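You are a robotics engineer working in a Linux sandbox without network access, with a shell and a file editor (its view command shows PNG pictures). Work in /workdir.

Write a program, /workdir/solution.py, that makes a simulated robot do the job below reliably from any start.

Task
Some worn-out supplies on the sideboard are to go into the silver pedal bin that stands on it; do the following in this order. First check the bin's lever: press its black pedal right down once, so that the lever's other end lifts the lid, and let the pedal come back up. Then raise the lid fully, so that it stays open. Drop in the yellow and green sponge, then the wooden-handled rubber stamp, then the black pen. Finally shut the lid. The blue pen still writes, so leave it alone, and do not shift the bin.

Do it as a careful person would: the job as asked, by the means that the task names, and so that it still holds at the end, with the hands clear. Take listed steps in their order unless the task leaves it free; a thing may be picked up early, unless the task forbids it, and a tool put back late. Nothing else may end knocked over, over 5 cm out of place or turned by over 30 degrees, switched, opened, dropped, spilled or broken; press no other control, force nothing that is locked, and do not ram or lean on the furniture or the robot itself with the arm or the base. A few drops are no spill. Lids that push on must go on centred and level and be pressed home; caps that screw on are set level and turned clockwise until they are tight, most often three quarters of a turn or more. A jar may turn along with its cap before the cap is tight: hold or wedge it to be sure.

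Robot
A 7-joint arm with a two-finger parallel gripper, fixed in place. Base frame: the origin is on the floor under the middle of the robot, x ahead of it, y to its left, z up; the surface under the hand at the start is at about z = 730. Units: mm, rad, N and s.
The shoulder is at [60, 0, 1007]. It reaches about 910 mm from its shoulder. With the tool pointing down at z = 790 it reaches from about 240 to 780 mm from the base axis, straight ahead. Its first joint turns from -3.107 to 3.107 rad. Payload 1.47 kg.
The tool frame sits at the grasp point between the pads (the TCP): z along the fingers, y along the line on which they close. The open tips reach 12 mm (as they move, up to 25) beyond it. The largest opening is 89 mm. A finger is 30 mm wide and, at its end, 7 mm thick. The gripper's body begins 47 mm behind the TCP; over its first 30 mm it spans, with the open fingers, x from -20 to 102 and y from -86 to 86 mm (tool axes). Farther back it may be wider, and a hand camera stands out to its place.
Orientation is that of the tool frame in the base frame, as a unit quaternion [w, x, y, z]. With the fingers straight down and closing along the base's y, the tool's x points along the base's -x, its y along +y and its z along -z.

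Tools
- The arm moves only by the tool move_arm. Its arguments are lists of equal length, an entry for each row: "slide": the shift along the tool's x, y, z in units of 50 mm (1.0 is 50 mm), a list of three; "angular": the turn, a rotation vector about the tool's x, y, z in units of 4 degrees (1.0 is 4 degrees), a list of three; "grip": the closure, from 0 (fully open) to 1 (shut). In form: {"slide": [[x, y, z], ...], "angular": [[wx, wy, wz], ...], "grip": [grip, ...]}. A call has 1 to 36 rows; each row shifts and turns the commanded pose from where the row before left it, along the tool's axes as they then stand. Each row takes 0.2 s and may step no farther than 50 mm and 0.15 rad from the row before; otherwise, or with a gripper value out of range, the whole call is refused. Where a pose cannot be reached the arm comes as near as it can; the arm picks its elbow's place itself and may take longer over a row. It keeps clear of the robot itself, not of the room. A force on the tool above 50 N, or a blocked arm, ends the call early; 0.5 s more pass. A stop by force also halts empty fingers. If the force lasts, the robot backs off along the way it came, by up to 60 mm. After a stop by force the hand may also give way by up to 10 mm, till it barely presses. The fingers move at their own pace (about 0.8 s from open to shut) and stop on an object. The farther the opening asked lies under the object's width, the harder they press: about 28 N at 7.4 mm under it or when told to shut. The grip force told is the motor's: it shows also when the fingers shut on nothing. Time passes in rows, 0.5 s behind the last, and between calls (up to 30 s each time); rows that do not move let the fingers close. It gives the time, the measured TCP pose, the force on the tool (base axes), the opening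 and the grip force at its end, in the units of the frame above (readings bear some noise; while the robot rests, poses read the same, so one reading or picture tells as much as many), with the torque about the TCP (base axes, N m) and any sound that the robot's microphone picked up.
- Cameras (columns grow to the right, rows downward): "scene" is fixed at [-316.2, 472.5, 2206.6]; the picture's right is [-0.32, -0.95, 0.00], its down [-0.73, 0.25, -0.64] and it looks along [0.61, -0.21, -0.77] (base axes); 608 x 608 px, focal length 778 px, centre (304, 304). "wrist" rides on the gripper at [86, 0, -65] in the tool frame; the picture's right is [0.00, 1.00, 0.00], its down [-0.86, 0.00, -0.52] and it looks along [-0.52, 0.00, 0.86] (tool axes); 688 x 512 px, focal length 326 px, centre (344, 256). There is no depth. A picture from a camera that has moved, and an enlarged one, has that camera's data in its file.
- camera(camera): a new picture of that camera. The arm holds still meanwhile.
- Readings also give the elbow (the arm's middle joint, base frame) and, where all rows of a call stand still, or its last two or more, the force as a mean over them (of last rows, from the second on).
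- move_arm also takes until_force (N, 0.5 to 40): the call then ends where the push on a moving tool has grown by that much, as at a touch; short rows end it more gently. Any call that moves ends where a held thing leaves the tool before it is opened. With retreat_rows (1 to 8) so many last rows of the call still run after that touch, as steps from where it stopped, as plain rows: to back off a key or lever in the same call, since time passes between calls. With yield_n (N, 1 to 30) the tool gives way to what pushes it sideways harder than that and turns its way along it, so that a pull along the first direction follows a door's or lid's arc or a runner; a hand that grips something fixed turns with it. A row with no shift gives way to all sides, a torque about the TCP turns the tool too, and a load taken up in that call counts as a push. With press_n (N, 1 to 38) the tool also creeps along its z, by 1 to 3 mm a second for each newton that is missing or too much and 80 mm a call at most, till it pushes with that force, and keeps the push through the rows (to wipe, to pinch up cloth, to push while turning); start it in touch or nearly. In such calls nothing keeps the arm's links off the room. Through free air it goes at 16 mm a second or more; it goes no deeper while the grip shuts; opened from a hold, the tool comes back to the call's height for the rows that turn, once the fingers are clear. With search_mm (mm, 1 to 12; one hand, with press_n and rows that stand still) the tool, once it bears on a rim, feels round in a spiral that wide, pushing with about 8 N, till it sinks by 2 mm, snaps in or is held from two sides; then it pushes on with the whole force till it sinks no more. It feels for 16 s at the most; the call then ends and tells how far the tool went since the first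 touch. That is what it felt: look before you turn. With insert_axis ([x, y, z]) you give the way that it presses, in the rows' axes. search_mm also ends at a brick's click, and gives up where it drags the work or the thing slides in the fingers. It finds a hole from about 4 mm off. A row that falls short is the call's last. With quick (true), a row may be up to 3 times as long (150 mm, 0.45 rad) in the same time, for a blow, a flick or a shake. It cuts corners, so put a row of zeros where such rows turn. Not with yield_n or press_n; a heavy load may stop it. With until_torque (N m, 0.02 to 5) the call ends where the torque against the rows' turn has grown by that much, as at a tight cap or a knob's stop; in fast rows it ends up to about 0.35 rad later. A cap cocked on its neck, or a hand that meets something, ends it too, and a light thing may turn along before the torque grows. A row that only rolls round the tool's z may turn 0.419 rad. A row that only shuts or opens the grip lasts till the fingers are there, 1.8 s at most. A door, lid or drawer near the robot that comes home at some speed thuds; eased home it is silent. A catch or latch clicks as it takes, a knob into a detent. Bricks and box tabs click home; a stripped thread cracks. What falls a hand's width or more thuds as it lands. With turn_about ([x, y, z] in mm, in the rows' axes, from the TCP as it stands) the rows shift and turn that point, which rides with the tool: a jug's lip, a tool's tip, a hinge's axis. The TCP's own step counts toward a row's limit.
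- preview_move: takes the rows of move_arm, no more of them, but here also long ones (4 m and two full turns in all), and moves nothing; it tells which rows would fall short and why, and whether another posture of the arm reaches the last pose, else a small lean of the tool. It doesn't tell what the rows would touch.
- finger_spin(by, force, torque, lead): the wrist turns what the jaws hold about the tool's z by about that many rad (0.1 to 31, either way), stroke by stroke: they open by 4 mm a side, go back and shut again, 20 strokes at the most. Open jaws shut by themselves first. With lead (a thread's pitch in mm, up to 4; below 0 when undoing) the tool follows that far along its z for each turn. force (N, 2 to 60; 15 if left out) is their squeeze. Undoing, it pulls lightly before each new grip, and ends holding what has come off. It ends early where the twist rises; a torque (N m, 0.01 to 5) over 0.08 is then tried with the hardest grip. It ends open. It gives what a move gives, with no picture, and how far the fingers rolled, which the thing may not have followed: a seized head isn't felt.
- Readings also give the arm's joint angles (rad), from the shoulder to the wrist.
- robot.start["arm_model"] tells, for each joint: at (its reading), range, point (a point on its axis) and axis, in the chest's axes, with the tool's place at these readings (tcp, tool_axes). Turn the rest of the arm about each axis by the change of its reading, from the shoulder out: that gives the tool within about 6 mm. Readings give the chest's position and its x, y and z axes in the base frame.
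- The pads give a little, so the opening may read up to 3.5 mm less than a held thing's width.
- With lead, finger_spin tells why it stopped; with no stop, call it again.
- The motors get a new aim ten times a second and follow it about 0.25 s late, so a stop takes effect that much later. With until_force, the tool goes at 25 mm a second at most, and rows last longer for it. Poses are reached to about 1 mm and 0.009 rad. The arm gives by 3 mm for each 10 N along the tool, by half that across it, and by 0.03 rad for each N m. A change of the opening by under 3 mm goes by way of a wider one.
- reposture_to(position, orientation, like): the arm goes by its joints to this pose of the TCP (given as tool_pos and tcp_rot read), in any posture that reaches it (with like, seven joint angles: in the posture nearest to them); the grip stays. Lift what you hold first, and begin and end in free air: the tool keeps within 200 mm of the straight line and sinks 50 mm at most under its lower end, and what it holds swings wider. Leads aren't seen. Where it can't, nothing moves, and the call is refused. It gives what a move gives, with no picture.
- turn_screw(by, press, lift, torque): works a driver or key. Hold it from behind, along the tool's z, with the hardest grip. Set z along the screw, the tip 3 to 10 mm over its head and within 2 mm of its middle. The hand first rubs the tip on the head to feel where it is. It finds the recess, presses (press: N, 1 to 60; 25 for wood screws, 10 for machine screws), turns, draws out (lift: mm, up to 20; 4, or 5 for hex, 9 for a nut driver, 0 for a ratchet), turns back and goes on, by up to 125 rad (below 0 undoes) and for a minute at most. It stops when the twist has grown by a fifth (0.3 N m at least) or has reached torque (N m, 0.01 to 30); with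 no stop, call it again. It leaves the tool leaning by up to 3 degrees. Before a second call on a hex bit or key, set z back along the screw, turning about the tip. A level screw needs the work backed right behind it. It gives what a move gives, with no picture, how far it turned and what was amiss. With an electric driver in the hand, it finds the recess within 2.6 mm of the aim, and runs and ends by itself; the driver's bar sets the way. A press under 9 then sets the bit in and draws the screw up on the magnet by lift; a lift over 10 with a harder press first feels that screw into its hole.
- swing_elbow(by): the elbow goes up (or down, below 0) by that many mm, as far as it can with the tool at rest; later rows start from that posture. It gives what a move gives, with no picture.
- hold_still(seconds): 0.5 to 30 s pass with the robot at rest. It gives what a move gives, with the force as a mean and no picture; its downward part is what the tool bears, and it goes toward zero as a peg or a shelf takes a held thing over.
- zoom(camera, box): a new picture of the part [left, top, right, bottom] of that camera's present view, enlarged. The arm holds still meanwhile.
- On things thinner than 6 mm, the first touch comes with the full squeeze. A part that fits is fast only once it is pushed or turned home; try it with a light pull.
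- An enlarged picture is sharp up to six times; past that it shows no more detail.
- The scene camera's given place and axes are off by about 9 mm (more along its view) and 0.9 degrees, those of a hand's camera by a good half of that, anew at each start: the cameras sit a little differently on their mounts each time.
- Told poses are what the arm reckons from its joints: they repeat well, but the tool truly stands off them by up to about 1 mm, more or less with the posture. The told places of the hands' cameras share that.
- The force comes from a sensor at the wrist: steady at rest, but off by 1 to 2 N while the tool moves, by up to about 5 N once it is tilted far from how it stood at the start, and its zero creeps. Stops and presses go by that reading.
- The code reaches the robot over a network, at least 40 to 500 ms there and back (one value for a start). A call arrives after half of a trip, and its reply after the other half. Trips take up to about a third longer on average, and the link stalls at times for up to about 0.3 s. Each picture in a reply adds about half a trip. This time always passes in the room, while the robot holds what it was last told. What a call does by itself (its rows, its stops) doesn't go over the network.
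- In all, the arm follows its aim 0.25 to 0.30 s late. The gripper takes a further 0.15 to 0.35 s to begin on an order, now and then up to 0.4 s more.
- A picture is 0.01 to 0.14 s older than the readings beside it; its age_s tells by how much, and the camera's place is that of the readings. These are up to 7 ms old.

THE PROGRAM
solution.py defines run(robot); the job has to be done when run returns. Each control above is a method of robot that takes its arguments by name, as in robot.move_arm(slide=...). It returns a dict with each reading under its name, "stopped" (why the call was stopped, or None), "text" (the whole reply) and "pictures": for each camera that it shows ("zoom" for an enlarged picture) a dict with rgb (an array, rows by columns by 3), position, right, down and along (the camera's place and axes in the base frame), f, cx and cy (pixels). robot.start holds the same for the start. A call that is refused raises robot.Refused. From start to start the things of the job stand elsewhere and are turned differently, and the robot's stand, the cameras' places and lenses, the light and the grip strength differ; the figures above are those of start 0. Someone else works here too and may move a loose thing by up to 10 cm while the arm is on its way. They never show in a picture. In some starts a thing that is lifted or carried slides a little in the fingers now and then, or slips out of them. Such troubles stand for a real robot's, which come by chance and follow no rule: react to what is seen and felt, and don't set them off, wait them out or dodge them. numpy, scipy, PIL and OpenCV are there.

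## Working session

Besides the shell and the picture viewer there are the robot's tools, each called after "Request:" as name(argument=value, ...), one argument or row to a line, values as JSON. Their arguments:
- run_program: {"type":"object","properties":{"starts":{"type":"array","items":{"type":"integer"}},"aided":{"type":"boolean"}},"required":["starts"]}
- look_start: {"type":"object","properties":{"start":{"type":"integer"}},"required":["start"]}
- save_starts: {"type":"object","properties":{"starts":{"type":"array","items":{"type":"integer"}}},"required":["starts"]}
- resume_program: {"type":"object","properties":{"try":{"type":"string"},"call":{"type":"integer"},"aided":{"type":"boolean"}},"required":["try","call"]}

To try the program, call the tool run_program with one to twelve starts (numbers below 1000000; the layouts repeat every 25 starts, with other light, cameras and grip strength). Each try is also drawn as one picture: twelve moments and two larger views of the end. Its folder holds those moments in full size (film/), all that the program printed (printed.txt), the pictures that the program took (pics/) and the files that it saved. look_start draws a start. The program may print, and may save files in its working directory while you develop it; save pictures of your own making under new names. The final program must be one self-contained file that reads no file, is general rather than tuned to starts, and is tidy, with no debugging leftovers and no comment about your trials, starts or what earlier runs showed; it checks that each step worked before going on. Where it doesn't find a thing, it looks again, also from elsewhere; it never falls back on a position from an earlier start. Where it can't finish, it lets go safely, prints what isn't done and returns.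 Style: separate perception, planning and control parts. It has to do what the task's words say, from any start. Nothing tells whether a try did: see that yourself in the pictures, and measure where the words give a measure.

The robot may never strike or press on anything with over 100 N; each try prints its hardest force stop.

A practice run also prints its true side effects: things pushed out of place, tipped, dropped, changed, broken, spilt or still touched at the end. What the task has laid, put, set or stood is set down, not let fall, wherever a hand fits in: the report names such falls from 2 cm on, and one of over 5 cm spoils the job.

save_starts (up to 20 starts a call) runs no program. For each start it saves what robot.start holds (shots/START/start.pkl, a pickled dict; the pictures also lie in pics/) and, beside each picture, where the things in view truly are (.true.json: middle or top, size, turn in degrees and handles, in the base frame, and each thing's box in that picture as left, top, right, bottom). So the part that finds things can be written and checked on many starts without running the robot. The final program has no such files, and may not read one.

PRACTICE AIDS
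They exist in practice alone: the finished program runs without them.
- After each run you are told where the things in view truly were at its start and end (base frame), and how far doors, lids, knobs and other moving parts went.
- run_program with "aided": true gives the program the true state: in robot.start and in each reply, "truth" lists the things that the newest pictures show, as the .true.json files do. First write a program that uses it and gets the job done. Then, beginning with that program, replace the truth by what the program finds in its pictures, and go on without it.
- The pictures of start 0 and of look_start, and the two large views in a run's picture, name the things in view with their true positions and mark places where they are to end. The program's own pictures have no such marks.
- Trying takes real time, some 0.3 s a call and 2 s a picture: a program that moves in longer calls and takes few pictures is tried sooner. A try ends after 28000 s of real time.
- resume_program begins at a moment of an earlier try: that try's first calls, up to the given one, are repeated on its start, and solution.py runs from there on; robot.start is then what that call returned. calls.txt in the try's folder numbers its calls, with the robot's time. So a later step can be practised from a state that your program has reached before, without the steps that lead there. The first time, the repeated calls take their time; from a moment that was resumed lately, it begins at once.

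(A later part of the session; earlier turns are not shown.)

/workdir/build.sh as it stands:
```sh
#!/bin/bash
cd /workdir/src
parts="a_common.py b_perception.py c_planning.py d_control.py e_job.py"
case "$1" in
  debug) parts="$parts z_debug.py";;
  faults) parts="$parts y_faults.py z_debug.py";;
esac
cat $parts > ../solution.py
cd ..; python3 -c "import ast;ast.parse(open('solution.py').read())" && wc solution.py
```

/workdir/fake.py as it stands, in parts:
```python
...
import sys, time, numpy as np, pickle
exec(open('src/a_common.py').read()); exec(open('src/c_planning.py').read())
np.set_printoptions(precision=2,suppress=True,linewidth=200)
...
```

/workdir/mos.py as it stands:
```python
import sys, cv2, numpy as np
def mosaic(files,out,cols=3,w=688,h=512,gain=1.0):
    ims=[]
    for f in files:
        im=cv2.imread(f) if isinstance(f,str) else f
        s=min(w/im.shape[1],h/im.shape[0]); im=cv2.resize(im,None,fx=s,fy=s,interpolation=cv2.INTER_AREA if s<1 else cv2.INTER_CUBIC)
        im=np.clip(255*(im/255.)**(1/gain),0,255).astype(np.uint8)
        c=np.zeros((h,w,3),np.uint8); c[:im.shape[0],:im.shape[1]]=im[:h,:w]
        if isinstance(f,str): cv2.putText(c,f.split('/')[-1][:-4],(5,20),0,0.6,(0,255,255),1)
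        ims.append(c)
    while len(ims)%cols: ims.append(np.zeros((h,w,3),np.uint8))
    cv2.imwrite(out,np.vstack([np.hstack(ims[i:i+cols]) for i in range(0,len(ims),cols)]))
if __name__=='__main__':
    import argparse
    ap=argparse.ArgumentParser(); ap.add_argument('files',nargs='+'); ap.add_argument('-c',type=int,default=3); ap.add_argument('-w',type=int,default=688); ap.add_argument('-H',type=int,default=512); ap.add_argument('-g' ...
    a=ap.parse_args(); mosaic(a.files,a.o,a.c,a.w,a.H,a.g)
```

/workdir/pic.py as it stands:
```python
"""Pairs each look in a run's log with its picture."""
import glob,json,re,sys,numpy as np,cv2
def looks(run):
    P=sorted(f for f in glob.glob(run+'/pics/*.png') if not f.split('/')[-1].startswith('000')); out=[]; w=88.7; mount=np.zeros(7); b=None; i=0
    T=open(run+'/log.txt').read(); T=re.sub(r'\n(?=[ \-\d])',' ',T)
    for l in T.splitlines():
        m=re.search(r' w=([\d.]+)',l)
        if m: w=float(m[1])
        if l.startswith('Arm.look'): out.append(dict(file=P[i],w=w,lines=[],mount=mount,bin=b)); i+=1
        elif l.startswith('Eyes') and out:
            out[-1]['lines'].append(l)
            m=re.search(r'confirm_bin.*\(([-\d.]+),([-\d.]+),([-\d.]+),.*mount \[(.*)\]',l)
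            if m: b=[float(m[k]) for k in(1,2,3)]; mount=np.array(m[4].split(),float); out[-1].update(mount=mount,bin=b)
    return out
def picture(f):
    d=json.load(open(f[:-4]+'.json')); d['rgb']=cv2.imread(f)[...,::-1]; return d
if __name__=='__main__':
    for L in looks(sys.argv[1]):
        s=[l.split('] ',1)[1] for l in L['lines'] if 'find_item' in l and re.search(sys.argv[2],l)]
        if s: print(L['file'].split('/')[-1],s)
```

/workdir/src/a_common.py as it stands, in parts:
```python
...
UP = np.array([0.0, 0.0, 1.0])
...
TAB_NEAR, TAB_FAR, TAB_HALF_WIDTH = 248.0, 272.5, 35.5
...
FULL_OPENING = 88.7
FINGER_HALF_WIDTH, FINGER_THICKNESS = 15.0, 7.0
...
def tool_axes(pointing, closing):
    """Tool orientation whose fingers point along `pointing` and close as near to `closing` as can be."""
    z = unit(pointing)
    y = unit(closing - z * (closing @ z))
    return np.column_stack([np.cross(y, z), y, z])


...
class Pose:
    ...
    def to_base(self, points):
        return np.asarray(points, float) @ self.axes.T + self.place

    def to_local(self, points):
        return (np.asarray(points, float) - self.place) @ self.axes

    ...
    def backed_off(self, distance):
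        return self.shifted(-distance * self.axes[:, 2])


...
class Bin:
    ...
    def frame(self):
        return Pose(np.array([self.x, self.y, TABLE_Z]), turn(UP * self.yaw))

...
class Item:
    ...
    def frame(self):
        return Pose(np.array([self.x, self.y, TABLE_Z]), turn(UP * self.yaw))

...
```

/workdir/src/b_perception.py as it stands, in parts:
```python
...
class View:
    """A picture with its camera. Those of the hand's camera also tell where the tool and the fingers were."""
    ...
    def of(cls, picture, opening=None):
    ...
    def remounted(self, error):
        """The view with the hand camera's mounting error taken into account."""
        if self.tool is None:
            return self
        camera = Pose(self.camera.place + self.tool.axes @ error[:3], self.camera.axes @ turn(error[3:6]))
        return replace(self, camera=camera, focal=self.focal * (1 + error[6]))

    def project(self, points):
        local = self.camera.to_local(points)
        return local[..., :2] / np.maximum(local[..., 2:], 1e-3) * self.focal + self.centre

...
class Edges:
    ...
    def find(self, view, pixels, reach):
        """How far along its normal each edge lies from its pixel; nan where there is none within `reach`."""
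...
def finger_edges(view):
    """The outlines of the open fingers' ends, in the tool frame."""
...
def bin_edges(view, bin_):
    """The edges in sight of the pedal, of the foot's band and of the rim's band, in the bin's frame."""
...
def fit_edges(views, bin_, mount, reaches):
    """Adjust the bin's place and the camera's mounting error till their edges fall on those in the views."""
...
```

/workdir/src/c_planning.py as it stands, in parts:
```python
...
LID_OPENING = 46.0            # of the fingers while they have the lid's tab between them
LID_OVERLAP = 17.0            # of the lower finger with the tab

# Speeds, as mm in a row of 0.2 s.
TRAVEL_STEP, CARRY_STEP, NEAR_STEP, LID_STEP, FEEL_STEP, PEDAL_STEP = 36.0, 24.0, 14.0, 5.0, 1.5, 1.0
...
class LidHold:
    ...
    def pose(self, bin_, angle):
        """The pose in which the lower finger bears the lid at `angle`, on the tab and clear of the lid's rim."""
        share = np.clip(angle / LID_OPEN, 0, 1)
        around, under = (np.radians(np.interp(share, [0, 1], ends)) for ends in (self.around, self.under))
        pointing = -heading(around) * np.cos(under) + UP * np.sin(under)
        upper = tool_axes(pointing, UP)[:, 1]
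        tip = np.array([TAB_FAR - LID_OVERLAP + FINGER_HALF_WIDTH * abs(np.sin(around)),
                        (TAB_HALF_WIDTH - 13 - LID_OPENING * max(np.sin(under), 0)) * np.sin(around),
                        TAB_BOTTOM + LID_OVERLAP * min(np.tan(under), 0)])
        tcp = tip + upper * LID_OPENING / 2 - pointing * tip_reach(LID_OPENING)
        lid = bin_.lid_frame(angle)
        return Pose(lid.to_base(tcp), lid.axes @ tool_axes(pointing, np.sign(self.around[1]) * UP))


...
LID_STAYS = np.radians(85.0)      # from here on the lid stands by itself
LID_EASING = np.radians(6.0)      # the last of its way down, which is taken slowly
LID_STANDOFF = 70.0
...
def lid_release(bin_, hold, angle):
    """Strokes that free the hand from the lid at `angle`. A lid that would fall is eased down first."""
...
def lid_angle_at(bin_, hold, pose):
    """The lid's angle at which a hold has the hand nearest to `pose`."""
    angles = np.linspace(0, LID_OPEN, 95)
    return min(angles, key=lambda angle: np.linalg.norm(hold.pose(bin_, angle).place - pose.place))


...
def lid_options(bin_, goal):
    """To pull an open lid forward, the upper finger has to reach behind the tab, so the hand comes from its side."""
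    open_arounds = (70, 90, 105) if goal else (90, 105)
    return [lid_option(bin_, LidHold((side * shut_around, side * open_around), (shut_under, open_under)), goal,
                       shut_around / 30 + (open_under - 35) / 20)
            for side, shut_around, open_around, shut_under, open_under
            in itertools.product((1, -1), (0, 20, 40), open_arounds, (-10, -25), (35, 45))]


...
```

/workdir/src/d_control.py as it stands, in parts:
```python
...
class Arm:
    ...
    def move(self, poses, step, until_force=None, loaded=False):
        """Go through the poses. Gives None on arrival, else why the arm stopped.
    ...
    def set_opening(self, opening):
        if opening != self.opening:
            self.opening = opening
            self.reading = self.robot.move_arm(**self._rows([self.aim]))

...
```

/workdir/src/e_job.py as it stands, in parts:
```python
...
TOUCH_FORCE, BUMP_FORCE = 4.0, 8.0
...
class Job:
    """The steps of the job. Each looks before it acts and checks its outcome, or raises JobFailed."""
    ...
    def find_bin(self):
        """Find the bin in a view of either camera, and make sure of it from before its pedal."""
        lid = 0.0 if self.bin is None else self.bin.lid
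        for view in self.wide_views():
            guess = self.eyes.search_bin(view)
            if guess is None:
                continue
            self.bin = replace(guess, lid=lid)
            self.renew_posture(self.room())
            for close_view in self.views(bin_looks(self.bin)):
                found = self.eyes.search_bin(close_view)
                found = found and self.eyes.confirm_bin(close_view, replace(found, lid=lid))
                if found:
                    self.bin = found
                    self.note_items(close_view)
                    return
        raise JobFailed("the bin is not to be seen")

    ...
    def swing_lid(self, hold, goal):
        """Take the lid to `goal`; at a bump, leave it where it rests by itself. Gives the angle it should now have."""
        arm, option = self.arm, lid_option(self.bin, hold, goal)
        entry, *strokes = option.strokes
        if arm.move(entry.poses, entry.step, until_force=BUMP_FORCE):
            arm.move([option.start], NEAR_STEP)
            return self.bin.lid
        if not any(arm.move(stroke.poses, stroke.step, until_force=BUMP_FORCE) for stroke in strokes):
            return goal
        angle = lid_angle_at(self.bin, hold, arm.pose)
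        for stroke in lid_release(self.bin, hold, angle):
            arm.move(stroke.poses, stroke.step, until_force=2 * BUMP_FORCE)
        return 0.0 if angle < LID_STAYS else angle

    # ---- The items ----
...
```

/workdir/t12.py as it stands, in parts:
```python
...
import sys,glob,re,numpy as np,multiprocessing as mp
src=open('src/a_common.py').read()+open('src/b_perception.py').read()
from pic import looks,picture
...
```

```bash
cd /workdir && cat > t13.py <<'EOF'
from t12 import *
np.set_printoptions(precision=1,suppress=True,linewidth=200)
runs=[r for a in sys.argv[1:] for r in sorted(glob.glob('runs/'+a+'*')) if glob.glob(r+'/log.txt')]
with mp.Pool(2) as P: R=P.map(one,[(r,35) for r in runs])
for run,r in sorted(zip(runs,R),key=lambda a:-np.abs(a[1][:4,:2]).max())[:8]: print(run,r[:4,0],r[:4,1])
EOF
python3 t13.py 012 013 014 018
```

```text
runs/014_start207 [-3.2 -5.5 -5.7 -5.7] [-0.5 -2.  -2.8 -2.2]
runs/014_start204 [-0.4 -2.2] [4.5 0.9]
runs/013_start116 [-2.9 -2.5 -2.5 -2.4] [ 0.5 -0.3 -1.1 -0.4]
runs/012_start101 [-0.3 -2.7 -2.9 -2.7] [-0.6 -1.5 -2.2 -0.5]
runs/012_start103 [-2.9 -1.4 -1.7 -1.5] [ 0.5 -1.  -1.  -0.8]
runs/013_start107 [-1.2 -2.9 -2.5 -2.3] [ 0.7 -0.7 -1.2 -0.4]
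runs/018_start204 [-0.8 -2.2 -2.1 -1.9] [2.7 0.5 0.3 1.5]
runs/014_start209 [-0.  -1.9 -1.5 -1.3] [2.7 1.1 0.9 1. ]
```

```bash
cd /workdir && cat > t14.py <<'EOF'
import sys,re,numpy as np,cv2
exec(open('src/a_common.py').read()); exec(open('src/b_perception.py').read())
from pic import looks,picture
from mos import mosaic
np.set_printoptions(precision=3,suppress=True,linewidth=200)
LL=[L for L in looks('runs/'+sys.argv[1]) if any('confirm' in l for l in L['lines'])][:4]
mount=LL[-1]['mount']; b=Bin(*LL[-1]['bin'][:2],np.radians(LL[-1]['bin'][2])); print(mount,b)
ims=[]
for L in LL:
    print(L['mount'],L['bin'])
    v=View.of(picture(L['file']),L['w']).remounted(mount); im=cv2.imread(L['file'])
    im=np.clip(255*(im/255.)**(1/1.4),0,255).astype(np.uint8)
    for fr,e in [(b.frame,e) for e in bin_edges(v,b)]+[(v.tool,finger_edges(v))]:
        px=v.project(fr.to_base(e.points)); off=e.find(v,px,4)
        print('   n',len(px),'found',np.isfinite(off).sum(),'mean %.2f sd %.2f'%(np.nanmean(off),np.nanstd(off)) if np.isfinite(off).any() else '')
        for p,o in zip(px,off): cv2.circle(im,tuple(p.round().astype(int)),1,(0,255,0) if abs(o)<1.2 else (0,0,255),-1)
    ims.append(im)
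mosaic(ims,'my/m.png',2)
EOF
python3 t14.py 014_start207 2>/dev/null; grep -n "step=5.0\|step=1.5" runs/014_start207/log.txt | cut -c1-140 | tail -22
```

```text
[-2.769 -1.221  9.077 -0.007 -0.008  0.006 -0.004] Bin(x=545.7, y=302.2, yaw=np.float64(3.141592653589793), lid=0.0)
[-2.855 -0.307  8.301 -0.002 -0.014  0.009  0.001] [543.2, 300.5, 179.7]
   n 24 found 24 mean 0.12 sd 0.39
   n 19 found 19 mean 0.13 sd 0.56
   n 22 found 22 mean 0.02 sd 0.44
   n 48 found 48 mean 0.14 sd 0.40
[-2.753 -1.005  8.901 -0.006 -0.009  0.007 -0.003] [545.5, 302.0, 179.8]
   n 14 found 14 mean 0.46 sd 0.13
   n 16 found 16 mean 0.53 sd 0.28
   n 0 found 0 
   n 0 found 0 
[-2.815 -1.327  9.022 -0.006 -0.007  0.006 -0.004] [545.7, 302.8, 179.9]
   n 14 found 12 mean -0.38 sd 0.74
   n 16 found 16 mean 1.00 sd 0.43
   n 0 found 0 
   n 0 found 0 
[-2.769 -1.221  9.077 -0.007 -0.008  0.006 -0.004] [545.7, 302.2, 180.0]
   n 3 found 3 mean 0.83 sd 0.94
   n 7 found 5 mean -0.20 sd 0.87
   n 12 found 12 mean -0.38 sd 0.54
   n 48 found 48 mean -0.16 sd 0.48
23:Arm.move [0.0s] n=1 step=5.0 {'until_force': 8.0} -> None t=23.1 at [387.3 303.2 814.7] w=0.0 F=[-0.1, 0.1, 0.2] 
24:Arm.move [0.0s] n=1 step=1.5 {'until_force': 4.0} -> stopped in row 10: the force on the tool changed by as much as was asked; the comman
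26:Arm.move [0.0s] n=1 step=1.5 {'until_force': 5.0, 'loaded': True} -> stopped in row 13: the force on the tool changed by as much as was a
29:Arm.move [0.0s] n=1 step=1.5 {'loaded': True} -> None t=34.2 at [385.6 303.8 796.2] w=0.0 F=[-1.3, -0.9, 9.4] 
43:Arm.move [0.0s] n=1 step=5.0 {'until_force': 8.0} -> None t=59.4 at [ 402.8  303.1 1089.6] w=46.7 F=[-4.7, -1.1, 2.8] 
44:Arm.move [0.0s] n=20 step=5.0 {'until_force': 8.0} -> None t=81.4 at [ 692.8  275.9 1335.7] w=46.4 F=[-0.3, 0.0, 0.0] 
45:Arm.move [0.0s] n=2 step=5.0 {'until_force': 8.0} -> None t=85.7 at [ 642.2  215.5 1329.2] w=46.4 F=[-0.1, 0.2, 0.2] 
61:Arm.move [0.0s] n=2 step=5.0 {'until_force': 4.0} -> None t=98.1 at [408.1  91.1 771.7] w=88.7 F=[-0.2, 0.2, 0.1] 
62:Arm.move [0.0s] n=1 step=1.5 {'until_force': 4.0} -> None t=100.4 at [411.1  92.2 759.4] w=88.7 F=[-0.2, 0.2, 0.2] 
73:Arm.move [0.0s] n=1 step=5.0 {'until_force': 8.0} -> None t=118.5 at [ 537.3  299.9 1066.7] w=22.3 F=[0.0, 0.2, -0.1] 
102:Arm.move [0.0s] n=2 step=5.0 {'until_force': 4.0} -> None t=141.7 at [551.7  91.7 807.2] w=58.0 F=[-0.2, 0.4, -0.2] 
103:Arm.move [0.0s] n=1 step=1.5 {'until_force': 4.0} -> None t=144.0 at [549.9  94.  795.5] w=58.0 F=[-0.1, 0.3, -0.2] 
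114:Arm.move [0.0s] n=1 step=5.0 {'until_force': 8.0} -> None t=160.9 at [ 537.2  276.1 1066. ] w=30.7 F=[-0.1, 0.5, -0.6] 
129:Arm.move [0.0s] n=2 step=5.0 {'until_force': 4.0} -> None t=183.9 at [388.3 479.2 772.2] w=45.5 F=[-0.1, 0.5, -0.1] 
130:Arm.move [0.0s] n=2 step=1.5 {'until_force': 4.0} -> stopped in row 13: the force on the tool changed by as much as was asked; the comma
131:Arm.move [0.0s] n=1 step=1.5 {} -> None t=188.0 at [390.4 475.1 761.5] w=45.5 F=[0.0, 0.3, 0.4] 
142:Arm.move [0.0s] n=1 step=5.0 {'until_force': 8.0} -> None t=204.2 at [ 534.4  299.8 1067.2] w=9.9 F=[0.0, 0.3, 0.1] 
155:Arm.move [0.0s] n=1 step=5.0 {'until_force': 8.0} -> None t=219.0 at [ 684.4  273.1 1348.3] w=46.1 F=[0.2, 0.3, -0.1] 
156:Arm.move [0.0s] n=18 step=5.0 {'until_force': 8.0} -> None t=239.8 at [ 403.7  299.1 1129.4] w=46.4 F=[-0.7, -0.1, -1.0] 
157:Arm.move [0.0s] n=2 step=5.0 {'until_force': 8.0} -> None t=240.9 at [ 403.7  299.1 1129.7] w=46.4 F=[-0.6, -0.3, -1.1] 
158:Arm.move [0.0s] n=3 step=1.5 {'until_force': 8.0} -> None t=247.2 at [ 402.6  303.  1090.3] w=46.1 F=[0.1, 0.4, 0.2] 
159:Arm.move [0.0s] n=2 step=5.0 {'until_force': 8.0} -> None t=250.8 at [ 337.9  303.1 1117.8] w=46.1 F=[0.4, 0.6, 0.1] 
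```

View /workdir/my/m.png

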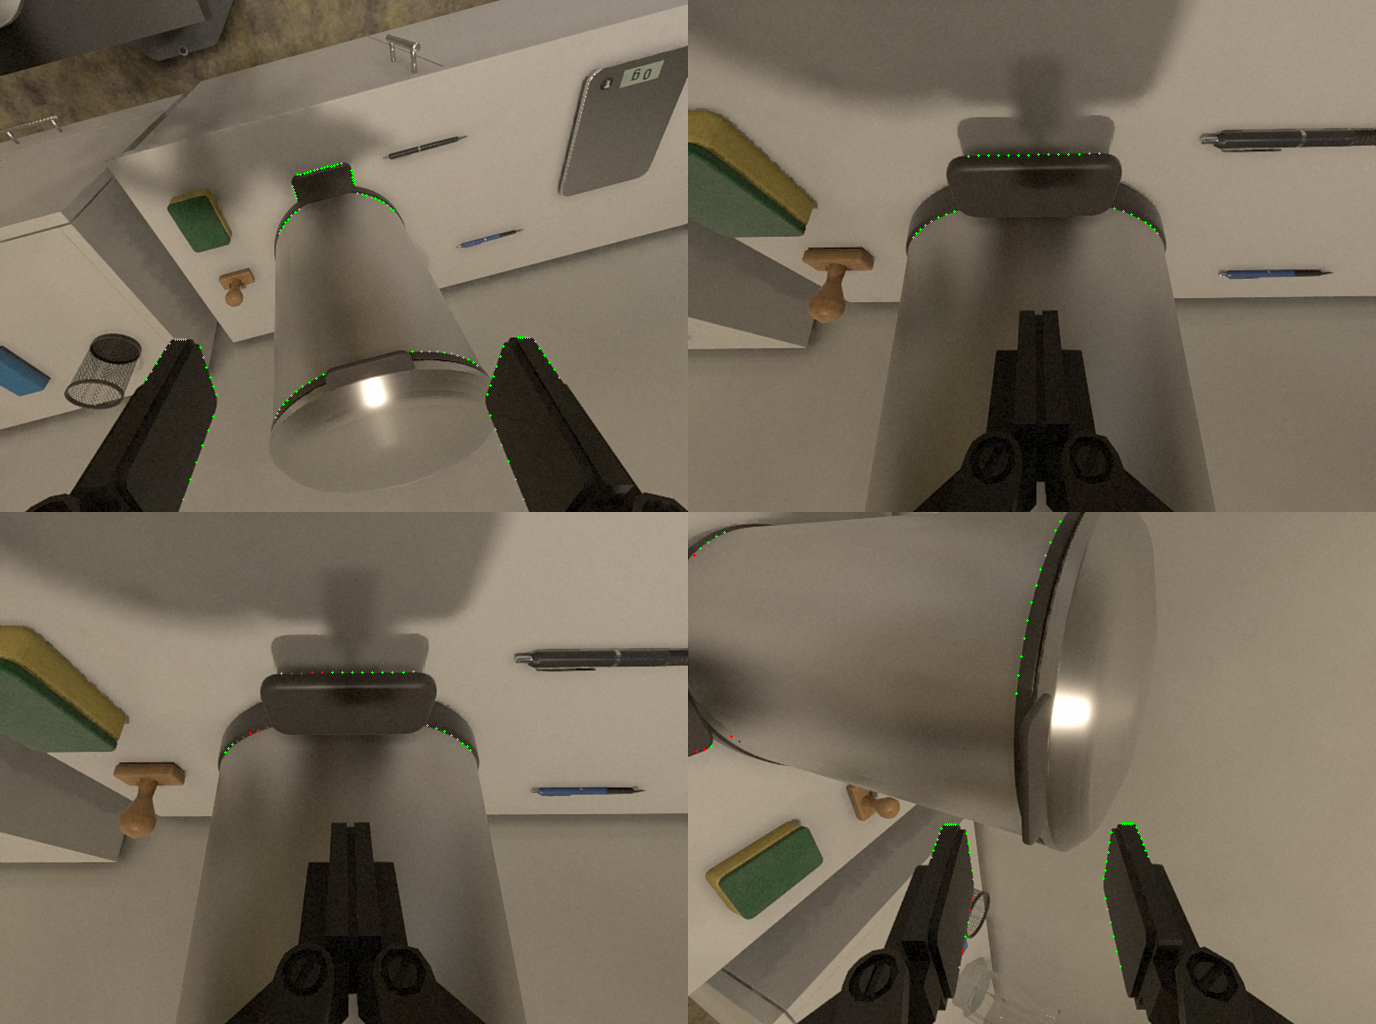

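```bash
cd /workdir && cat > t15.py <<'EOF'
"""Does a further view from the side tighten the bin's place?"""
import sys,glob,re,numpy as np,multiprocessing as mp
exec(open('src/a_common.py').read()); exec(open('src/b_perception.py').read())
from pic import looks,picture
ST=[(540,300,180),(590,250,180),(640,250,180),(735,42,135),(665,-170,135)]
def one(run):
    LL=looks(run); C=[L for L in LL if any('confirm' in l for l in L['lines'])][:4]
    if len(C)<4: return None
    V=[View.of(picture(L['file']),L['w']) for L in C]; mount=C[-1]['mount']; b=Bin(*C[-1]['bin'][:2],np.radians(C[-1]['bin'][2]))
    t=min(ST,key=lambda s:np.hypot(s[0]-b.x,s[1]-b.y)); T=Bin(t[0],t[1],np.radians(t[2]))
    side=[L for L in LL if L['w']>80 and L not in C and any('find_item' in l for l in L['lines'])]
    S=[View.of(picture(L['file']),L['w']) for L in side]
    out=[T.frame.to_local(b.frame.place)[:2]]
    for extra in (S[:1],S[-1:],S):
        bb,m=fit_edges(V+extra,b,mount,(6,3,3)); out.append(T.frame.to_local(bb.frame.place)[:2])
    return np.concatenate(out)
if __name__=='__main__':
    np.set_printoptions(precision=1,suppress=True,linewidth=200)
    runs=[r for a in sys.argv[1:] for r in sorted(glob.glob('runs/'+a+'*')) if glob.glob(r+'/log.txt')]
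    with mp.Pool(2) as P: R=P.map(one,runs)
    A=np.array([r for r in R if r is not None]); print(A.mean(0),A.std(0),np.abs(A).max(0),sep='\n')
    print([r for run,r in zip(runs,R) if '207' in run])
EOF
python3 t15.py 012 013 014
```

```text
[-0.9 -0.2 -0.8 -0.4 -0.8 -0.1 -0.7 -0.4]
[1.3 0.9 1.2 0.9 1.1 0.9 0.9 0.9]
[5.7 2.2 5.2 2.  4.7 2.9 3.9 3. ]
[array([-5.7, -2.2, -5.2, -2. , -4.7, -2.9, -3.9, -3. ])]
```

```bash
cd /workdir && python3 - <<'EOF'
def sub(path, old, new):
    s=open(path).read()
    assert s.count(old)==1, (path, old, s.count(old))
    open(path,'w').write(s.replace(old,new))
C='src/c_planning.py'; E='src/e_job.py'
sub(C,'''LID_OVERLAP = 17.0            # of the lower finger with the tab
''','''LID_OVERLAP = (13.5, 17.0)    # of the lower finger with the tab, with the lid shut and with it open
''')
sub(C,'''        upper = tool_axes(pointing, UP)[:, 1]
        tip = np.array([TAB_FAR - LID_OVERLAP + FINGER_HALF_WIDTH * abs(np.sin(around)),''','''        upper, overlap = tool_axes(pointing, UP)[:, 1], np.interp(share, [0, 1], LID_OVERLAP)
        tip = np.array([TAB_FAR - overlap + FINGER_HALF_WIDTH * abs(np.sin(around)),''')
sub(C,'TAB_BOTTOM + LID_OVERLAP * min(np.tan(under), 0)])','TAB_BOTTOM + overlap * min(np.tan(under), 0)])')
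sub(E,'''        lid = 0.0 if self.bin is None else self.bin.lid
''','''        lid = 0.0 if self.bin is None else self.bin.lid
        self.arm.set_opening(FULL_OPENING)
''')
sub(E,'''        if not any(arm.move(stroke.poses, stroke.step, until_force=BUMP_FORCE) for stroke in strokes):
            return goal
        angle = lid_angle_at(self.bin, hold, arm.pose)
        for stroke in lid_release(self.bin, hold, angle):
            arm.move(stroke.poses, stroke.step, until_force=2 * BUMP_FORCE)
        return 0.0 if angle < LID_STAYS else angle
''','''        if self.follow(strokes):
            return goal
        angle = lid_angle_at(self.bin, hold, arm.pose)
        if angle < LID_EASING or not self.follow(lid_release(self.bin, hold, angle)):
            arm.move([arm.aim.backed_off(LID_STANDOFF)], LID_STEP, until_force=BUMP_FORCE)
        return 0.0 if angle < LID_STAYS else angle

    def follow(self, strokes):
        """Do the strokes, up to the first bump. Tells whether there was none."""
        return not any(self.arm.move(stroke.poses, stroke.step, until_force=BUMP_FORCE) for stroke in strokes)
''')
sub(E,'''        if arm.move(entry.poses, entry.step, until_force=BUMP_FORCE):
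''','''        if not self.follow([entry]):
''')
EOF
grep -n LID_OVERLAP src/*.py; python3 fake.py | grep "open\|shut\|NONE" | sed -e 's/ z \[.*\] x \[[^]]*\]//' | cut -c1-100
cat > src/y_faults.py <<'EOF'


# ---- development only: pretend that the bin's place is known badly, to find the lid steps' tolerance ----
_tab = Job.tab_in_place
_sw = Job.swing_lid
def _swing(self, hold, goal):
    true = self.bin
    off = -OFF * true.front
    self.bin = replace(true, x=true.x + off[0], y=true.y + off[1])
    try:
        return _sw(self, hold, goal)
    finally:
        self.bin = true
Job.swing_lid = _swing
_init = Job.__init__
def _new_init(self, robot):
    global OFF
    _init(self, robot)
    OFF = {327: 7.0, 325: -7.0, 430: 12.0, 326: -6.0, 421: 6.0}.get(round(float(self.start_pose.place[0])), 0.0)
    print("pretended error", OFF)
    self.to_go = []
Job.__init__ = _new_init
_steps = Job.steps
Job.steps = lambda self: [s for s in _steps(self) if "drop" not in s[0]]
EOF
./build.sh faults
```

```text
src/c_planning.py:13:LID_OVERLAP = (13.5, 17.0)    # of the lower finger with the tab, with the lid shut and with it open
src/c_planning.py:389:        upper, overlap = tool_axes(pointing, UP)[:, 1], np.interp(share, [0, 1], LID_OVERLAP)
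    open 124 cost 8.5 LidHold(around=(0, 105), under=(-10, 35)) q [ 2.06 -1.09 -1.19  1.96  0.01 -0.
    shut 74 cost 9.1 LidHold(around=(0, 90), under=(-25, 35)) q [-0.01 -1.23  0.98  2.62  0.1   0.55
    open 115 cost 8.9 LidHold(around=(0, 105), under=(-25, 45)) q [ 2.03 -0.95 -1.19  1.87  0.54 -0.
    shut 46 cost 9.4 LidHold(around=(0, 90), under=(-25, 35)) q [-0.17 -1.28  0.99  2.71  0.47  0.4 
    open 100 cost 9.3 LidHold(around=(0, 105), under=(-25, 45)) q [ 2.18 -0.9  -1.34  1.64  0.67  0.
    shut 38 cost 9.8 LidHold(around=(0, 90), under=(-25, 35)) q [-0.37 -1.17  1.07  2.63  0.69  0.29
    open 125 cost 8.3 LidHold(around=(0, 70), under=(-25, 45)) q [ 0.44  0.16 -0.61  1.39  0.52  0.3
    shut 40 cost 10.2 LidHold(around=(0, 90), under=(-25, 35)) q [ 1.63  0.21 -0.99  1.84 -1.07  1.2
    open 77 cost 8.7 LidHold(around=(0, 105), under=(-25, 35)) q [ 1.48 -1.06 -1.31  1.66  0.21  0.0
    shut 59 cost 9.5 LidHold(around=(0, 90), under=(-25, 35)) q [-0.97 -1.01  0.99  2.55 -0.1   0.36
 1679  9457 80929 solution.py
```

Request:
run_program(
  starts=[200,201,223,204,206],
  aided=true,
)

```text
start 200: the program ran to its end; ended at 129 s after 46 calls; force stops 0; side effects: none; picture: runs/019_start200/film.png
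truly, at the start (base frame, mm): pedal middle [390.0, 300.0, 769.0], turned to -0.0 degrees (shut 0.0, open 6.0); pedal bin lid middle [539.0, 300.0, 1093.0], turned to -0.0 degrees (shut 0.0, open 94.0); sponge middle [410.0, 90.0, 746.0]; pedal bin middle [540.0, 300.0, 902.0], turned -90.0 degrees; rubber stamp middle [550.0, 90.0, 769.0], turned 90.0 degrees; pen middle [391.0, 475.0, 735.0], turned 90.0 degrees
truly, at the end (base frame, mm): pedal middle [390.0, 300.0, 769.0], turned to -0.0 degrees (shut 0.0, open 6.0); pedal bin lid middle [539.0, 300.0, 1093.0], turned to -0.0 degrees (shut 0.0, open 94.0); sponge middle [410.0, 90.0, 746.0]; pedal bin middle [540.0, 300.0, 902.0], turned -90.0 degrees; rubber stamp middle [550.0, 90.0, 769.0], turned 90.0 degrees; pen middle [391.0, 475.0, 735.0], turned 90.0 degrees
truly, parts that move: pedal turns from 0 (shut) to 6 (open) degrees: -0 at the start, -0 to 6.4 on the way, -0 at the end; pedal bin lid turns from 0 (shut) to 94 (open) degrees: -0 at the start, -0 to 94 on the way, -0 at the end; right sideboard door turns from 0 (shut) to 108 (open) degrees: 0 at the start, 0 to 0 on the way, 0 at the end
pretended error 7.0

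start 201: the program ran to its end; ended at 154 s after 53 calls; force stops 0; side effects: none; picture: runs/019_start201/film.png
truly, at the start (base frame, mm): pedal middle [440.0, 250.0, 769.0], turned to -0.0 degrees (shut 0.0, open 6.0); pedal bin lid middle [589.0, 250.0, 1093.0], turned to -0.0 degrees (shut 0.0, open 94.0); sponge middle [460.0, 40.0, 746.0]; pedal bin middle [590.0, 250.0, 902.0], turned -90.0 degrees; rubber stamp middle [600.0, 40.0, 769.0], turned 90.0 degrees; pen middle [441.0, 425.0, 735.0], turned 90.0 degrees
truly, at the end (base frame, mm): pedal middle [440.0, 250.0, 769.0], turned to -0.0 degrees (shut 0.0, open 6.0); pedal bin lid middle [589.0, 250.0, 1093.0], turned to -0.0 degrees (shut 0.0, open 94.0); sponge middle [460.0, 40.0, 746.0]; pedal bin middle [590.0, 250.0, 902.0], turned -90.0 degrees; rubber stamp middle [600.0, 40.0, 769.0], turned 90.0 degrees; pen middle [441.0, 425.0, 735.0], turned 90.0 degrees
truly, parts that move: pedal turns from 0 (shut) to 6 (open) degrees: -0 at the start, -0 to 6.4 on the way, -0 at the end; pedal bin lid turns from 0 (shut) to 94 (open) degrees: -0 at the start, -0 to 90.9 on the way, -0 at the end; right sideboard door turns from 0 (shut) to 108 (open) degrees: 0 at the start, 0 to 0 on the way, 0 at the end
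pretended error -7.0

start 223: the program ran to its end; ended at 144 s after 46 calls; force stops 0; side effects: none; picture: runs/019_start223/film.png
truly, at the start (base frame, mm): pedal middle [490.0, 250.0, 769.0], turned to -0.0 degrees (shut 0.0, open 6.0); pedal bin lid middle [639.0, 250.0, 1093.0], turned to -0.0 degrees (shut 0.0, open 94.0); sponge middle [510.0, 40.0, 746.0]; pedal bin middle [640.0, 250.0, 902.0], turned -90.0 degrees; rubber stamp middle [650.0, 40.0, 769.0], turned 90.0 degrees; pen middle [491.0, 425.0, 735.0], turned 90.0 degrees
truly, at the end (base frame, mm): pedal middle [490.0, 250.0, 769.0], turned to -0.0 degrees (shut 0.0, open 6.0); pedal bin lid middle [639.0, 250.0, 1093.0], turned to -0.0 degrees (shut 0.0, open 94.0); sponge middle [510.0, 40.0, 746.0]; pedal bin middle [640.0, 250.0, 902.0], turned -90.0 degrees; rubber stamp middle [650.0, 40.0, 769.0], turned 90.0 degrees; pen middle [491.0, 425.0, 735.0], turned 90.0 degrees
truly, parts that move: pedal turns from 0 (shut) to 6 (open) degrees: -0 at the start, -0 to 6.4 on the way, -0 at the end; pedal bin lid turns from 0 (shut) to 94 (open) degrees: -0 at the start, -0 to 92.7 on the way, -0 at the end; right sideboard door turns from 0 (shut) to 108 (open) degrees: 0 at the start, 0 to 0 on the way, 0 at the end
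pretended error 0.0

start 204: the program ran to its end; ended at 142 s after 46 calls; force stops 0; side effects: none; picture: runs/019_start204/film.png
truly, at the start (base frame, mm): pedal middle [629.0, 148.0, 769.0], turned to -0.0 degrees (shut 0.0, open 6.0); pedal bin lid middle [735.0, 43.0, 1093.0], turned to -0.0 degrees (shut 0.0, open 94.0); sponge middle [495.0, -14.0, 746.0]; pedal bin middle [735.0, 42.0, 902.0], turned -135.0 degrees; rubber stamp middle [594.0, -113.0, 769.0], turned 45.0 degrees; pen middle [754.0, 271.0, 735.0], turned 45.0 degrees
truly, at the end (base frame, mm): pedal middle [630.0, 149.0, 769.0], turned to -0.0 degrees (shut 0.0, open 6.0); pedal bin lid middle [735.0, 43.0, 1093.0], turned to -0.0 degrees (shut 0.0, open 94.0); sponge middle [495.0, -14.0, 746.0]; pedal bin middle [736.0, 42.0, 902.0], turned -135.0 degrees; rubber stamp middle [594.0, -113.0, 769.0], turned 45.0 degrees; pen middle [754.0, 271.0, 735.0], turned 45.0 degrees
truly, parts that move: pedal turns from 0 (shut) to 6 (open) degrees: -0 at the start, -0 to 6.4 on the way, -0 at the end; pedal bin lid turns from 0 (shut) to 94 (open) degrees: -0 at the start, -0 to 94 on the way, -0 at the end; right sideboard door turns from 0 (shut) to 108 (open) degrees: 0 at the start, 0 to 0 on the way, 0 at the end
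pretended error -7.0

start 206: the program ran to its end; ended at 130 s after 46 calls; force stops 0; side effects: none; picture: runs/019_start206/film.png
truly, at the start (base frame, mm): pedal middle [559.0, -64.0, 769.0], turned to -0.0 degrees (shut 0.0, open 6.0); pedal bin lid middle [664.0, -169.0, 1093.0], turned to -0.0 degrees (shut 0.0, open 94.0); sponge middle [424.0, -226.0, 746.0]; pedal bin middle [665.0, -170.0, 902.0], turned -135.0 degrees; rubber stamp middle [523.0, -325.0, 769.0], turned 45.0 degrees; pen middle [683.0, 59.0, 735.0], turned 45.0 degrees
truly, at the end (base frame, mm): pedal middle [559.0, -64.0, 769.0], turned to -0.0 degrees (shut 0.0, open 6.0); pedal bin lid middle [664.0, -169.0, 1093.0], turned to -0.0 degrees (shut 0.0, open 94.0); sponge middle [424.0, -226.0, 746.0]; pedal bin middle [665.0, -170.0, 902.0], turned -135.0 degrees; rubber stamp middle [523.0, -325.0, 769.0], turned 45.0 degrees; pen middle [683.0, 59.0, 735.0], turned 45.0 degrees
truly, parts that move: pedal turns from 0 (shut) to 6 (open) degrees: -0 at the start, -0 to 6.4 on the way, -0 at the end; pedal bin lid turns from 0 (shut) to 94 (open) degrees: -0 at the start, -0 to 94 on the way, -0 at the end; right sideboard door turns from 0 (shut) to 108 (open) degrees: 0 at the start, 0 to 0 on the way, 0 at the end
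pretended error 6.0
```

```bash
cd /workdir && for s in 200 201 223 204 206; do echo "## $s"; sed -n '/Job.try_pedal/,$p' runs/019_start$s/log.txt | grep "LidHold\|step=5\|step=1.5\|lid_angle\|confirm" | sed -e 's/the force on the tool changed.*got//' -e 's/mount.*//' | cut -c1-190; done
```

```text
## 200
Planner.rank [1.2s] 120 plans best 8.5 LidHold(around=(0, 105), under=(-10, 35))
Eyes.confirm_bin [0.2s] (541.3,299.9,180.5,lid 0.0) 
Arm.move [0.0s] n=1 step=5.0 {'until_force': 8.0} -> None t=60.5 at [ 397.1  297.2 1090.6] w=46.5 F=[-0.5, -1.2, 1.5] 
Arm.move [0.0s] n=20 step=5.0 {'until_force': 8.0} -> None t=82.3 at [ 692.7  273.4 1338.9] w=46.8 F=[-3.3, -3.5, 2.9] 
Arm.move [0.0s] n=2 step=5.0 {'until_force': 8.0} -> None t=86.1 at [ 646.3  215.  1329.3] w=46.5 F=[-1.2, -2.8, 1.8] 
Eyes.lid_angle [0.2s] 93.5
Planner.rank [0.4s] 61 plans best 8.4 LidHold(around=(0, 90), under=(-25, 35))
Eyes.lid_angle [0.2s] 93.5
Arm.move [0.0s] n=1 step=5.0 {'until_force': 8.0} -> None t=92.0 at [ 687.7  271.4 1348. ] w=46.5 F=[-1.0, -2.5, 1.7] 
Arm.move [0.0s] n=18 step=5.0 {'until_force': 8.0} -> None t=111.8 at [ 404.4  295.1 1131. ] w=46.8 F=[-1.0, -1.2, -0.2] 
Arm.move [0.0s] n=2 step=5.0 {'until_force': 8.0} -> None t=112.7 at [ 404.3  295.2 1131.2] w=46.8 F=[-0.7, -0.5, 0.2] 
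Arm.move [0.0s] n=3 step=1.5 {'until_force': 8.0} -> None t=119.0 at [ 402.5  299.2 1091.4] w=46.8 F=[-0.4, -1.0, 1.3] 
Arm.move [0.0s] n=2 step=5.0 {'until_force': 8.0} -> None t=122.5 at [ 338.6  298.9 1118. ] w=46.8 F=[-0.3, -1.0, 1.2] 
Eyes.lid_angle [0.2s] None
Eyes.lid_angle [0.0s] 0.0
## 201
Planner.rank [1.1s] 116 plans best 8.9 LidHold(around=(0, 105), under=(-25, 45))
Eyes.confirm_bin [0.2s] (589.8,250.3,179.8,lid 0.0) 
Arm.move [0.0s] n=1 step=5.0 {'until_force': 8.0} -> None t=64.8 at [ 435.8  250.  1091.2] w=46.0 F=[0.9, -0.2, 0.3] 
Arm.move [0.0s] n=20 step=5.0 {'until_force': 8.0} -> None t=87.3 at [ 721.7  226.1 1339. ] w=46.4 F=[1.1, -1.9, 2.3] 
Arm.move [0.0s] n=2 step=5.0 {'until_force': 8.0} -> None t=91.5 at [ 664.8  175.2 1331.2] w=46.0 F=[1.2, -0.8, 0.1] 
Eyes.lid_angle [0.2s] 90.0
Planner.rank [0.3s] 114 plans best 11.6 LidHold(around=(0, 70), under=(-10, 45))
Eyes.lid_angle [0.2s] 89.5
Arm.move [0.0s] n=1 step=5.0 {'until_force': 8.0} -> None t=99.0 at [ 699.   227.5 1359. ] w=46.0 F=[0.9, -0.6, 0.3] 
Arm.move [0.0s] n=2 step=5.0 {'until_force': 8.0} -> None t=101.0 at [ 722.4  228.2 1356.4] w=46.0 F=[0.7, -0.2, 0.7] 
Arm.move [0.0s] n=2 step=5.0 {'until_force': 8.0} -> None t=105.2 at [ 665.   181.7 1378.3] w=46.0 F=[0.8, -0.2, 0.3] 
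Eyes.lid_angle [0.2s] 91.0
Planner.rank [0.5s] 81 plans best 8.1 LidHold(around=(0, 90), under=(-25, 35))
Eyes.lid_angle [0.2s] 91.0
Arm.move [0.0s] n=1 step=5.0 {'until_force': 8.0} -> None t=114.1 at [ 709.6  219.  1349. ] w=46.0 F=[0.9, -0.6, 0.3] 
Arm.move [0.0s] n=17 step=5.0 {'until_force': 8.0} -> None t=133.7 at [ 437.2  247.2 1130.3] w=46.4 F=[0.6, 0.2, -0.6] 
Arm.move [0.0s] n=2 step=5.0 {'until_force': 8.0} -> None t=134.9 at [ 437.2  247.2 1130.4] w=46.4 F=[0.5, 0.4, -0.6] 
Arm.move [0.0s] n=3 step=1.5 {'until_force': 8.0} -> None t=141.4 at [ 435.9  250.9 1090.8] w=46.0 F=[0.6, 0.2, 0.3] 
Arm.move [0.0s] n=2 step=5.0 {'until_force': 8.0} -> None t=145.2 at [ 370.8  250.8 1118.1] w=46.0 F=[1.0, -0.3, 0.5] 
Eyes.lid_angle [0.2s] None
Eyes.lid_angle [0.0s] 0.0
## 223
Planner.rank [1.1s] 107 plans best 9.3 LidHold(around=(0, 105), under=(-25, 45))
Eyes.confirm_bin [0.2s] (640.6,251.0,179.8,lid 0.0) 
Arm.move [0.0s] n=1 step=5.0 {'until_force': 8.0} -> None t=68.8 at [ 495.7  251.6 1090.5] w=46.1 F=[-0.6, 0.1, 0.3] 
Arm.move [0.0s] n=20 step=5.0 {'until_force': 8.0} -> None t=91.6 at [ 780.7  228.8 1338.6] w=46.3 F=[0.1, 0.4, 2.8] 
Arm.move [0.0s] n=2 step=5.0 {'until_force': 8.0} -> None t=95.9 at [ 724.6  176.9 1330. ] w=46.1 F=[-0.8, -0.1, 0.6] 
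Eyes.lid_angle [0.2s] 91.0
Planner.rank [0.5s] 119 plans best 8.7 LidHold(around=(0, 90), under=(-25, 35))
Eyes.lid_angle [0.2s] 91.0
Arm.move [0.0s] n=1 step=5.0 {'until_force': 8.0} -> None t=103.7 at [ 768.7  221.3 1349.3] w=46.1 F=[-1.0, 0.2, 0.5] 
Arm.move [0.0s] n=17 step=5.0 {'until_force': 8.0} -> None t=123.3 at [ 496.3  247.5 1130.1] w=46.1 F=[-1.0, 0.4, -0.6] 
Arm.move [0.0s] n=2 step=5.0 {'until_force': 8.0} -> None t=124.5 at [ 496.5  247.2 1130.6] w=46.1 F=[-1.4, 0.6, -0.3] 
Arm.move [0.0s] n=3 step=1.5 {'until_force': 8.0} -> None t=131.1 at [ 494.9  252.1 1091. ] w=46.1 F=[-0.5, 0.3, 0.7] 
Arm.move [0.0s] n=2 step=5.0 {'until_force': 8.0} -> None t=135.0 at [ 430.8  252.1 1117.6] w=46.1 F=[-0.6, 0.3, 0.4] 
Eyes.lid_angle [0.2s] None
Eyes.lid_angle [0.0s] 0.0
## 204
Planner.rank [1.5s] 120 plans best 8.3 LidHold(around=(0, 70), under=(-25, 45))
Eyes.confirm_bin [0.3s] (735.6,39.3,134.7,lid 0.0) 
Arm.move [0.0s] n=1 step=5.0 {'until_force': 8.0} -> None t=62.7 at [ 628.2  147.4 1089.4] w=45.5 F=[0.0, 0.3, -0.1] 
Arm.move [0.0s] n=20 step=5.0 {'until_force': 8.0} -> None t=85.1 at [ 815.   -70.8 1355.3] w=45.1 F=[0.0, -0.3, 1.6] 
Arm.move [0.0s] n=2 step=5.0 {'until_force': 8.0} -> None t=89.1 at [ 740.8  -64.1 1376.2] w=45.5 F=[-0.3, 0.1, 0.1] 
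Eyes.lid_angle [0.2s] 93.5
Planner.rank [0.5s] 37 plans best 10.5 LidHold(around=(0, 90), under=(-25, 35))
Eyes.lid_angle [0.2s] 93.5
Arm.move [0.0s] n=1 step=5.0 {'until_force': 8.0} -> None t=101.5 at [ 807.6  -74.6 1346.8] w=45.5 F=[-0.3, 0.1, 0.1] 
Arm.move [0.0s] n=18 step=5.0 {'until_force': 8.0} -> None t=121.8 at [ 626.8  144.2 1129.5] w=45.5 F=[-0.2, 0.2, -0.8] 
Arm.move [0.0s] n=2 step=5.0 {'until_force': 8.0} -> None t=123.0 at [ 626.8  144.2 1129.3] w=45.5 F=[-0.3, 0.7, -0.8] 
Arm.move [0.0s] n=3 step=1.5 {'until_force': 8.0} -> None t=129.4 at [ 628.7  147.7 1089.1] w=45.5 F=[-0.2, -0.1, 0.2] 
Arm.move [0.0s] n=2 step=5.0 {'until_force': 8.0} -> None t=133.2 at [ 584.   194.5 1116.3] w=45.5 F=[0.0, -0.2, 0.3] 
Eyes.lid_angle [0.2s] None
Eyes.lid_angle [0.0s] 0.0
## 206
Planner.rank [1.4s] 91 plans best 8.5 LidHold(around=(0, 105), under=(-25, 35))
Eyes.confirm_bin [0.3s] (665.3,-169.0,134.7,lid 0.0) 
Arm.move [0.0s] n=1 step=5.0 {'until_force': 8.0} -> None t=61.2 at [ 569.2  -69.9 1089.9] w=45.9 F=[-1.1, 2.0, -3.8] 
Arm.move [0.0s] n=20 step=5.0 {'until_force': 8.0} -> None t=83.1 at [ 752.8 -295.1 1339. ] w=46.4 F=[-2.7, 0.7, -3.8] 
Arm.move [0.0s] n=2 step=5.0 {'until_force': 8.0} -> None t=87.1 at [ 677.4 -302.6 1330.2] w=45.9 F=[-2.5, 1.2, -4.0] 
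Eyes.lid_angle [0.2s] 94.0
Planner.rank [0.4s] 73 plans best 8.6 LidHold(around=(0, 90), under=(-25, 35))
Eyes.lid_angle [0.2s] 94.0
Arm.move [0.0s] n=1 step=5.0 {'until_force': 8.0} -> None t=93.2 at [ 748.4 -292.2 1348.8] w=46.4 F=[-2.5, 0.8, -3.5] 
Arm.move [0.0s] n=18 step=5.0 {'until_force': 8.0} -> None t=113.3 at [ 565.1  -73.1 1129.9] w=46.4 F=[-1.8, 1.9, -4.1] 
Arm.move [0.0s] n=2 step=5.0 {'until_force': 8.0} -> None t=114.3 at [ 565.2  -73.  1130.3] w=46.4 F=[-1.9, 2.1, -4.2] 
Arm.move [0.0s] n=3 step=1.5 {'until_force': 8.0} -> None t=120.5 at [ 567.4  -69.8 1091. ] w=46.4 F=[-1.5, 1.7, -3.0] 
Arm.move [0.0s] n=2 step=5.0 {'until_force': 8.0} -> None t=124.1 at [ 521.5  -23.5 1117.8] w=46.4 F=[-1.3, 1.8, -3.1] 
Eyes.lid_angle [0.2s] None
Eyes.lid_angle [0.0s] 0.0
```

```bash
cd /workdir && grep -ho "LidHold([^)]*)[^)]*))" runs/01[234]_*/log.txt | sort | uniq -c; sed -i 's|shut_around / 30 + (open_under - 35) / 20)|shut_around / 30 + (open_under - 35) / 3)|' src/c_planning.py; python3 fake.py | grep "open\|shut\|NONE" | sed -e 's/ z \[.*\] x \[[^]]*\]//' | cut -c1-80; awk 'length>120{print FILENAME":"FNR": "length}' src/[a-e]*.py; ./build.sh debug
```

```text
     16 LidHold(around=(0, 105), under=(-25, 35))
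      5 LidHold(around=(0, 70), under=(-25, 35))
     20 LidHold(around=(0, 90), under=(-25, 35))
      1 LidHold(around=(40, 90), under=(-25, 35))
    open 124 cost 8.5 LidHold(around=(0, 105), under=(-10, 35)) q [ 2.06 -1.09 -
    shut 74 cost 9.1 LidHold(around=(0, 90), under=(-25, 35)) q [-0.01 -1.23  0.
    open 115 cost 9.0 LidHold(around=(0, 105), under=(-25, 35)) q [ 2.04 -0.96 -
    shut 63 cost 9.7 LidHold(around=(0, 90), under=(-25, 35)) q [-0.09 -1.18  0.
    open 100 cost 9.4 LidHold(around=(0, 105), under=(-25, 35)) q [ 2.22 -0.86 -
    shut 39 cost 9.8 LidHold(around=(0, 90), under=(-25, 35)) q [-0.35 -1.15  1.
    open 125 cost 8.7 LidHold(around=(0, 105), under=(-10, 35)) q [ 1.85 -0.79 -
    shut 42 cost 10.3 LidHold(around=(0, 90), under=(-25, 35)) q [ 1.74  0.24 -1
    open 77 cost 8.7 LidHold(around=(0, 105), under=(-25, 35)) q [ 1.48 -1.06 -1
    shut 59 cost 9.5 LidHold(around=(0, 90), under=(-25, 35)) q [-0.97 -1.01  0.
 1655  9350 80152 solution.py
```

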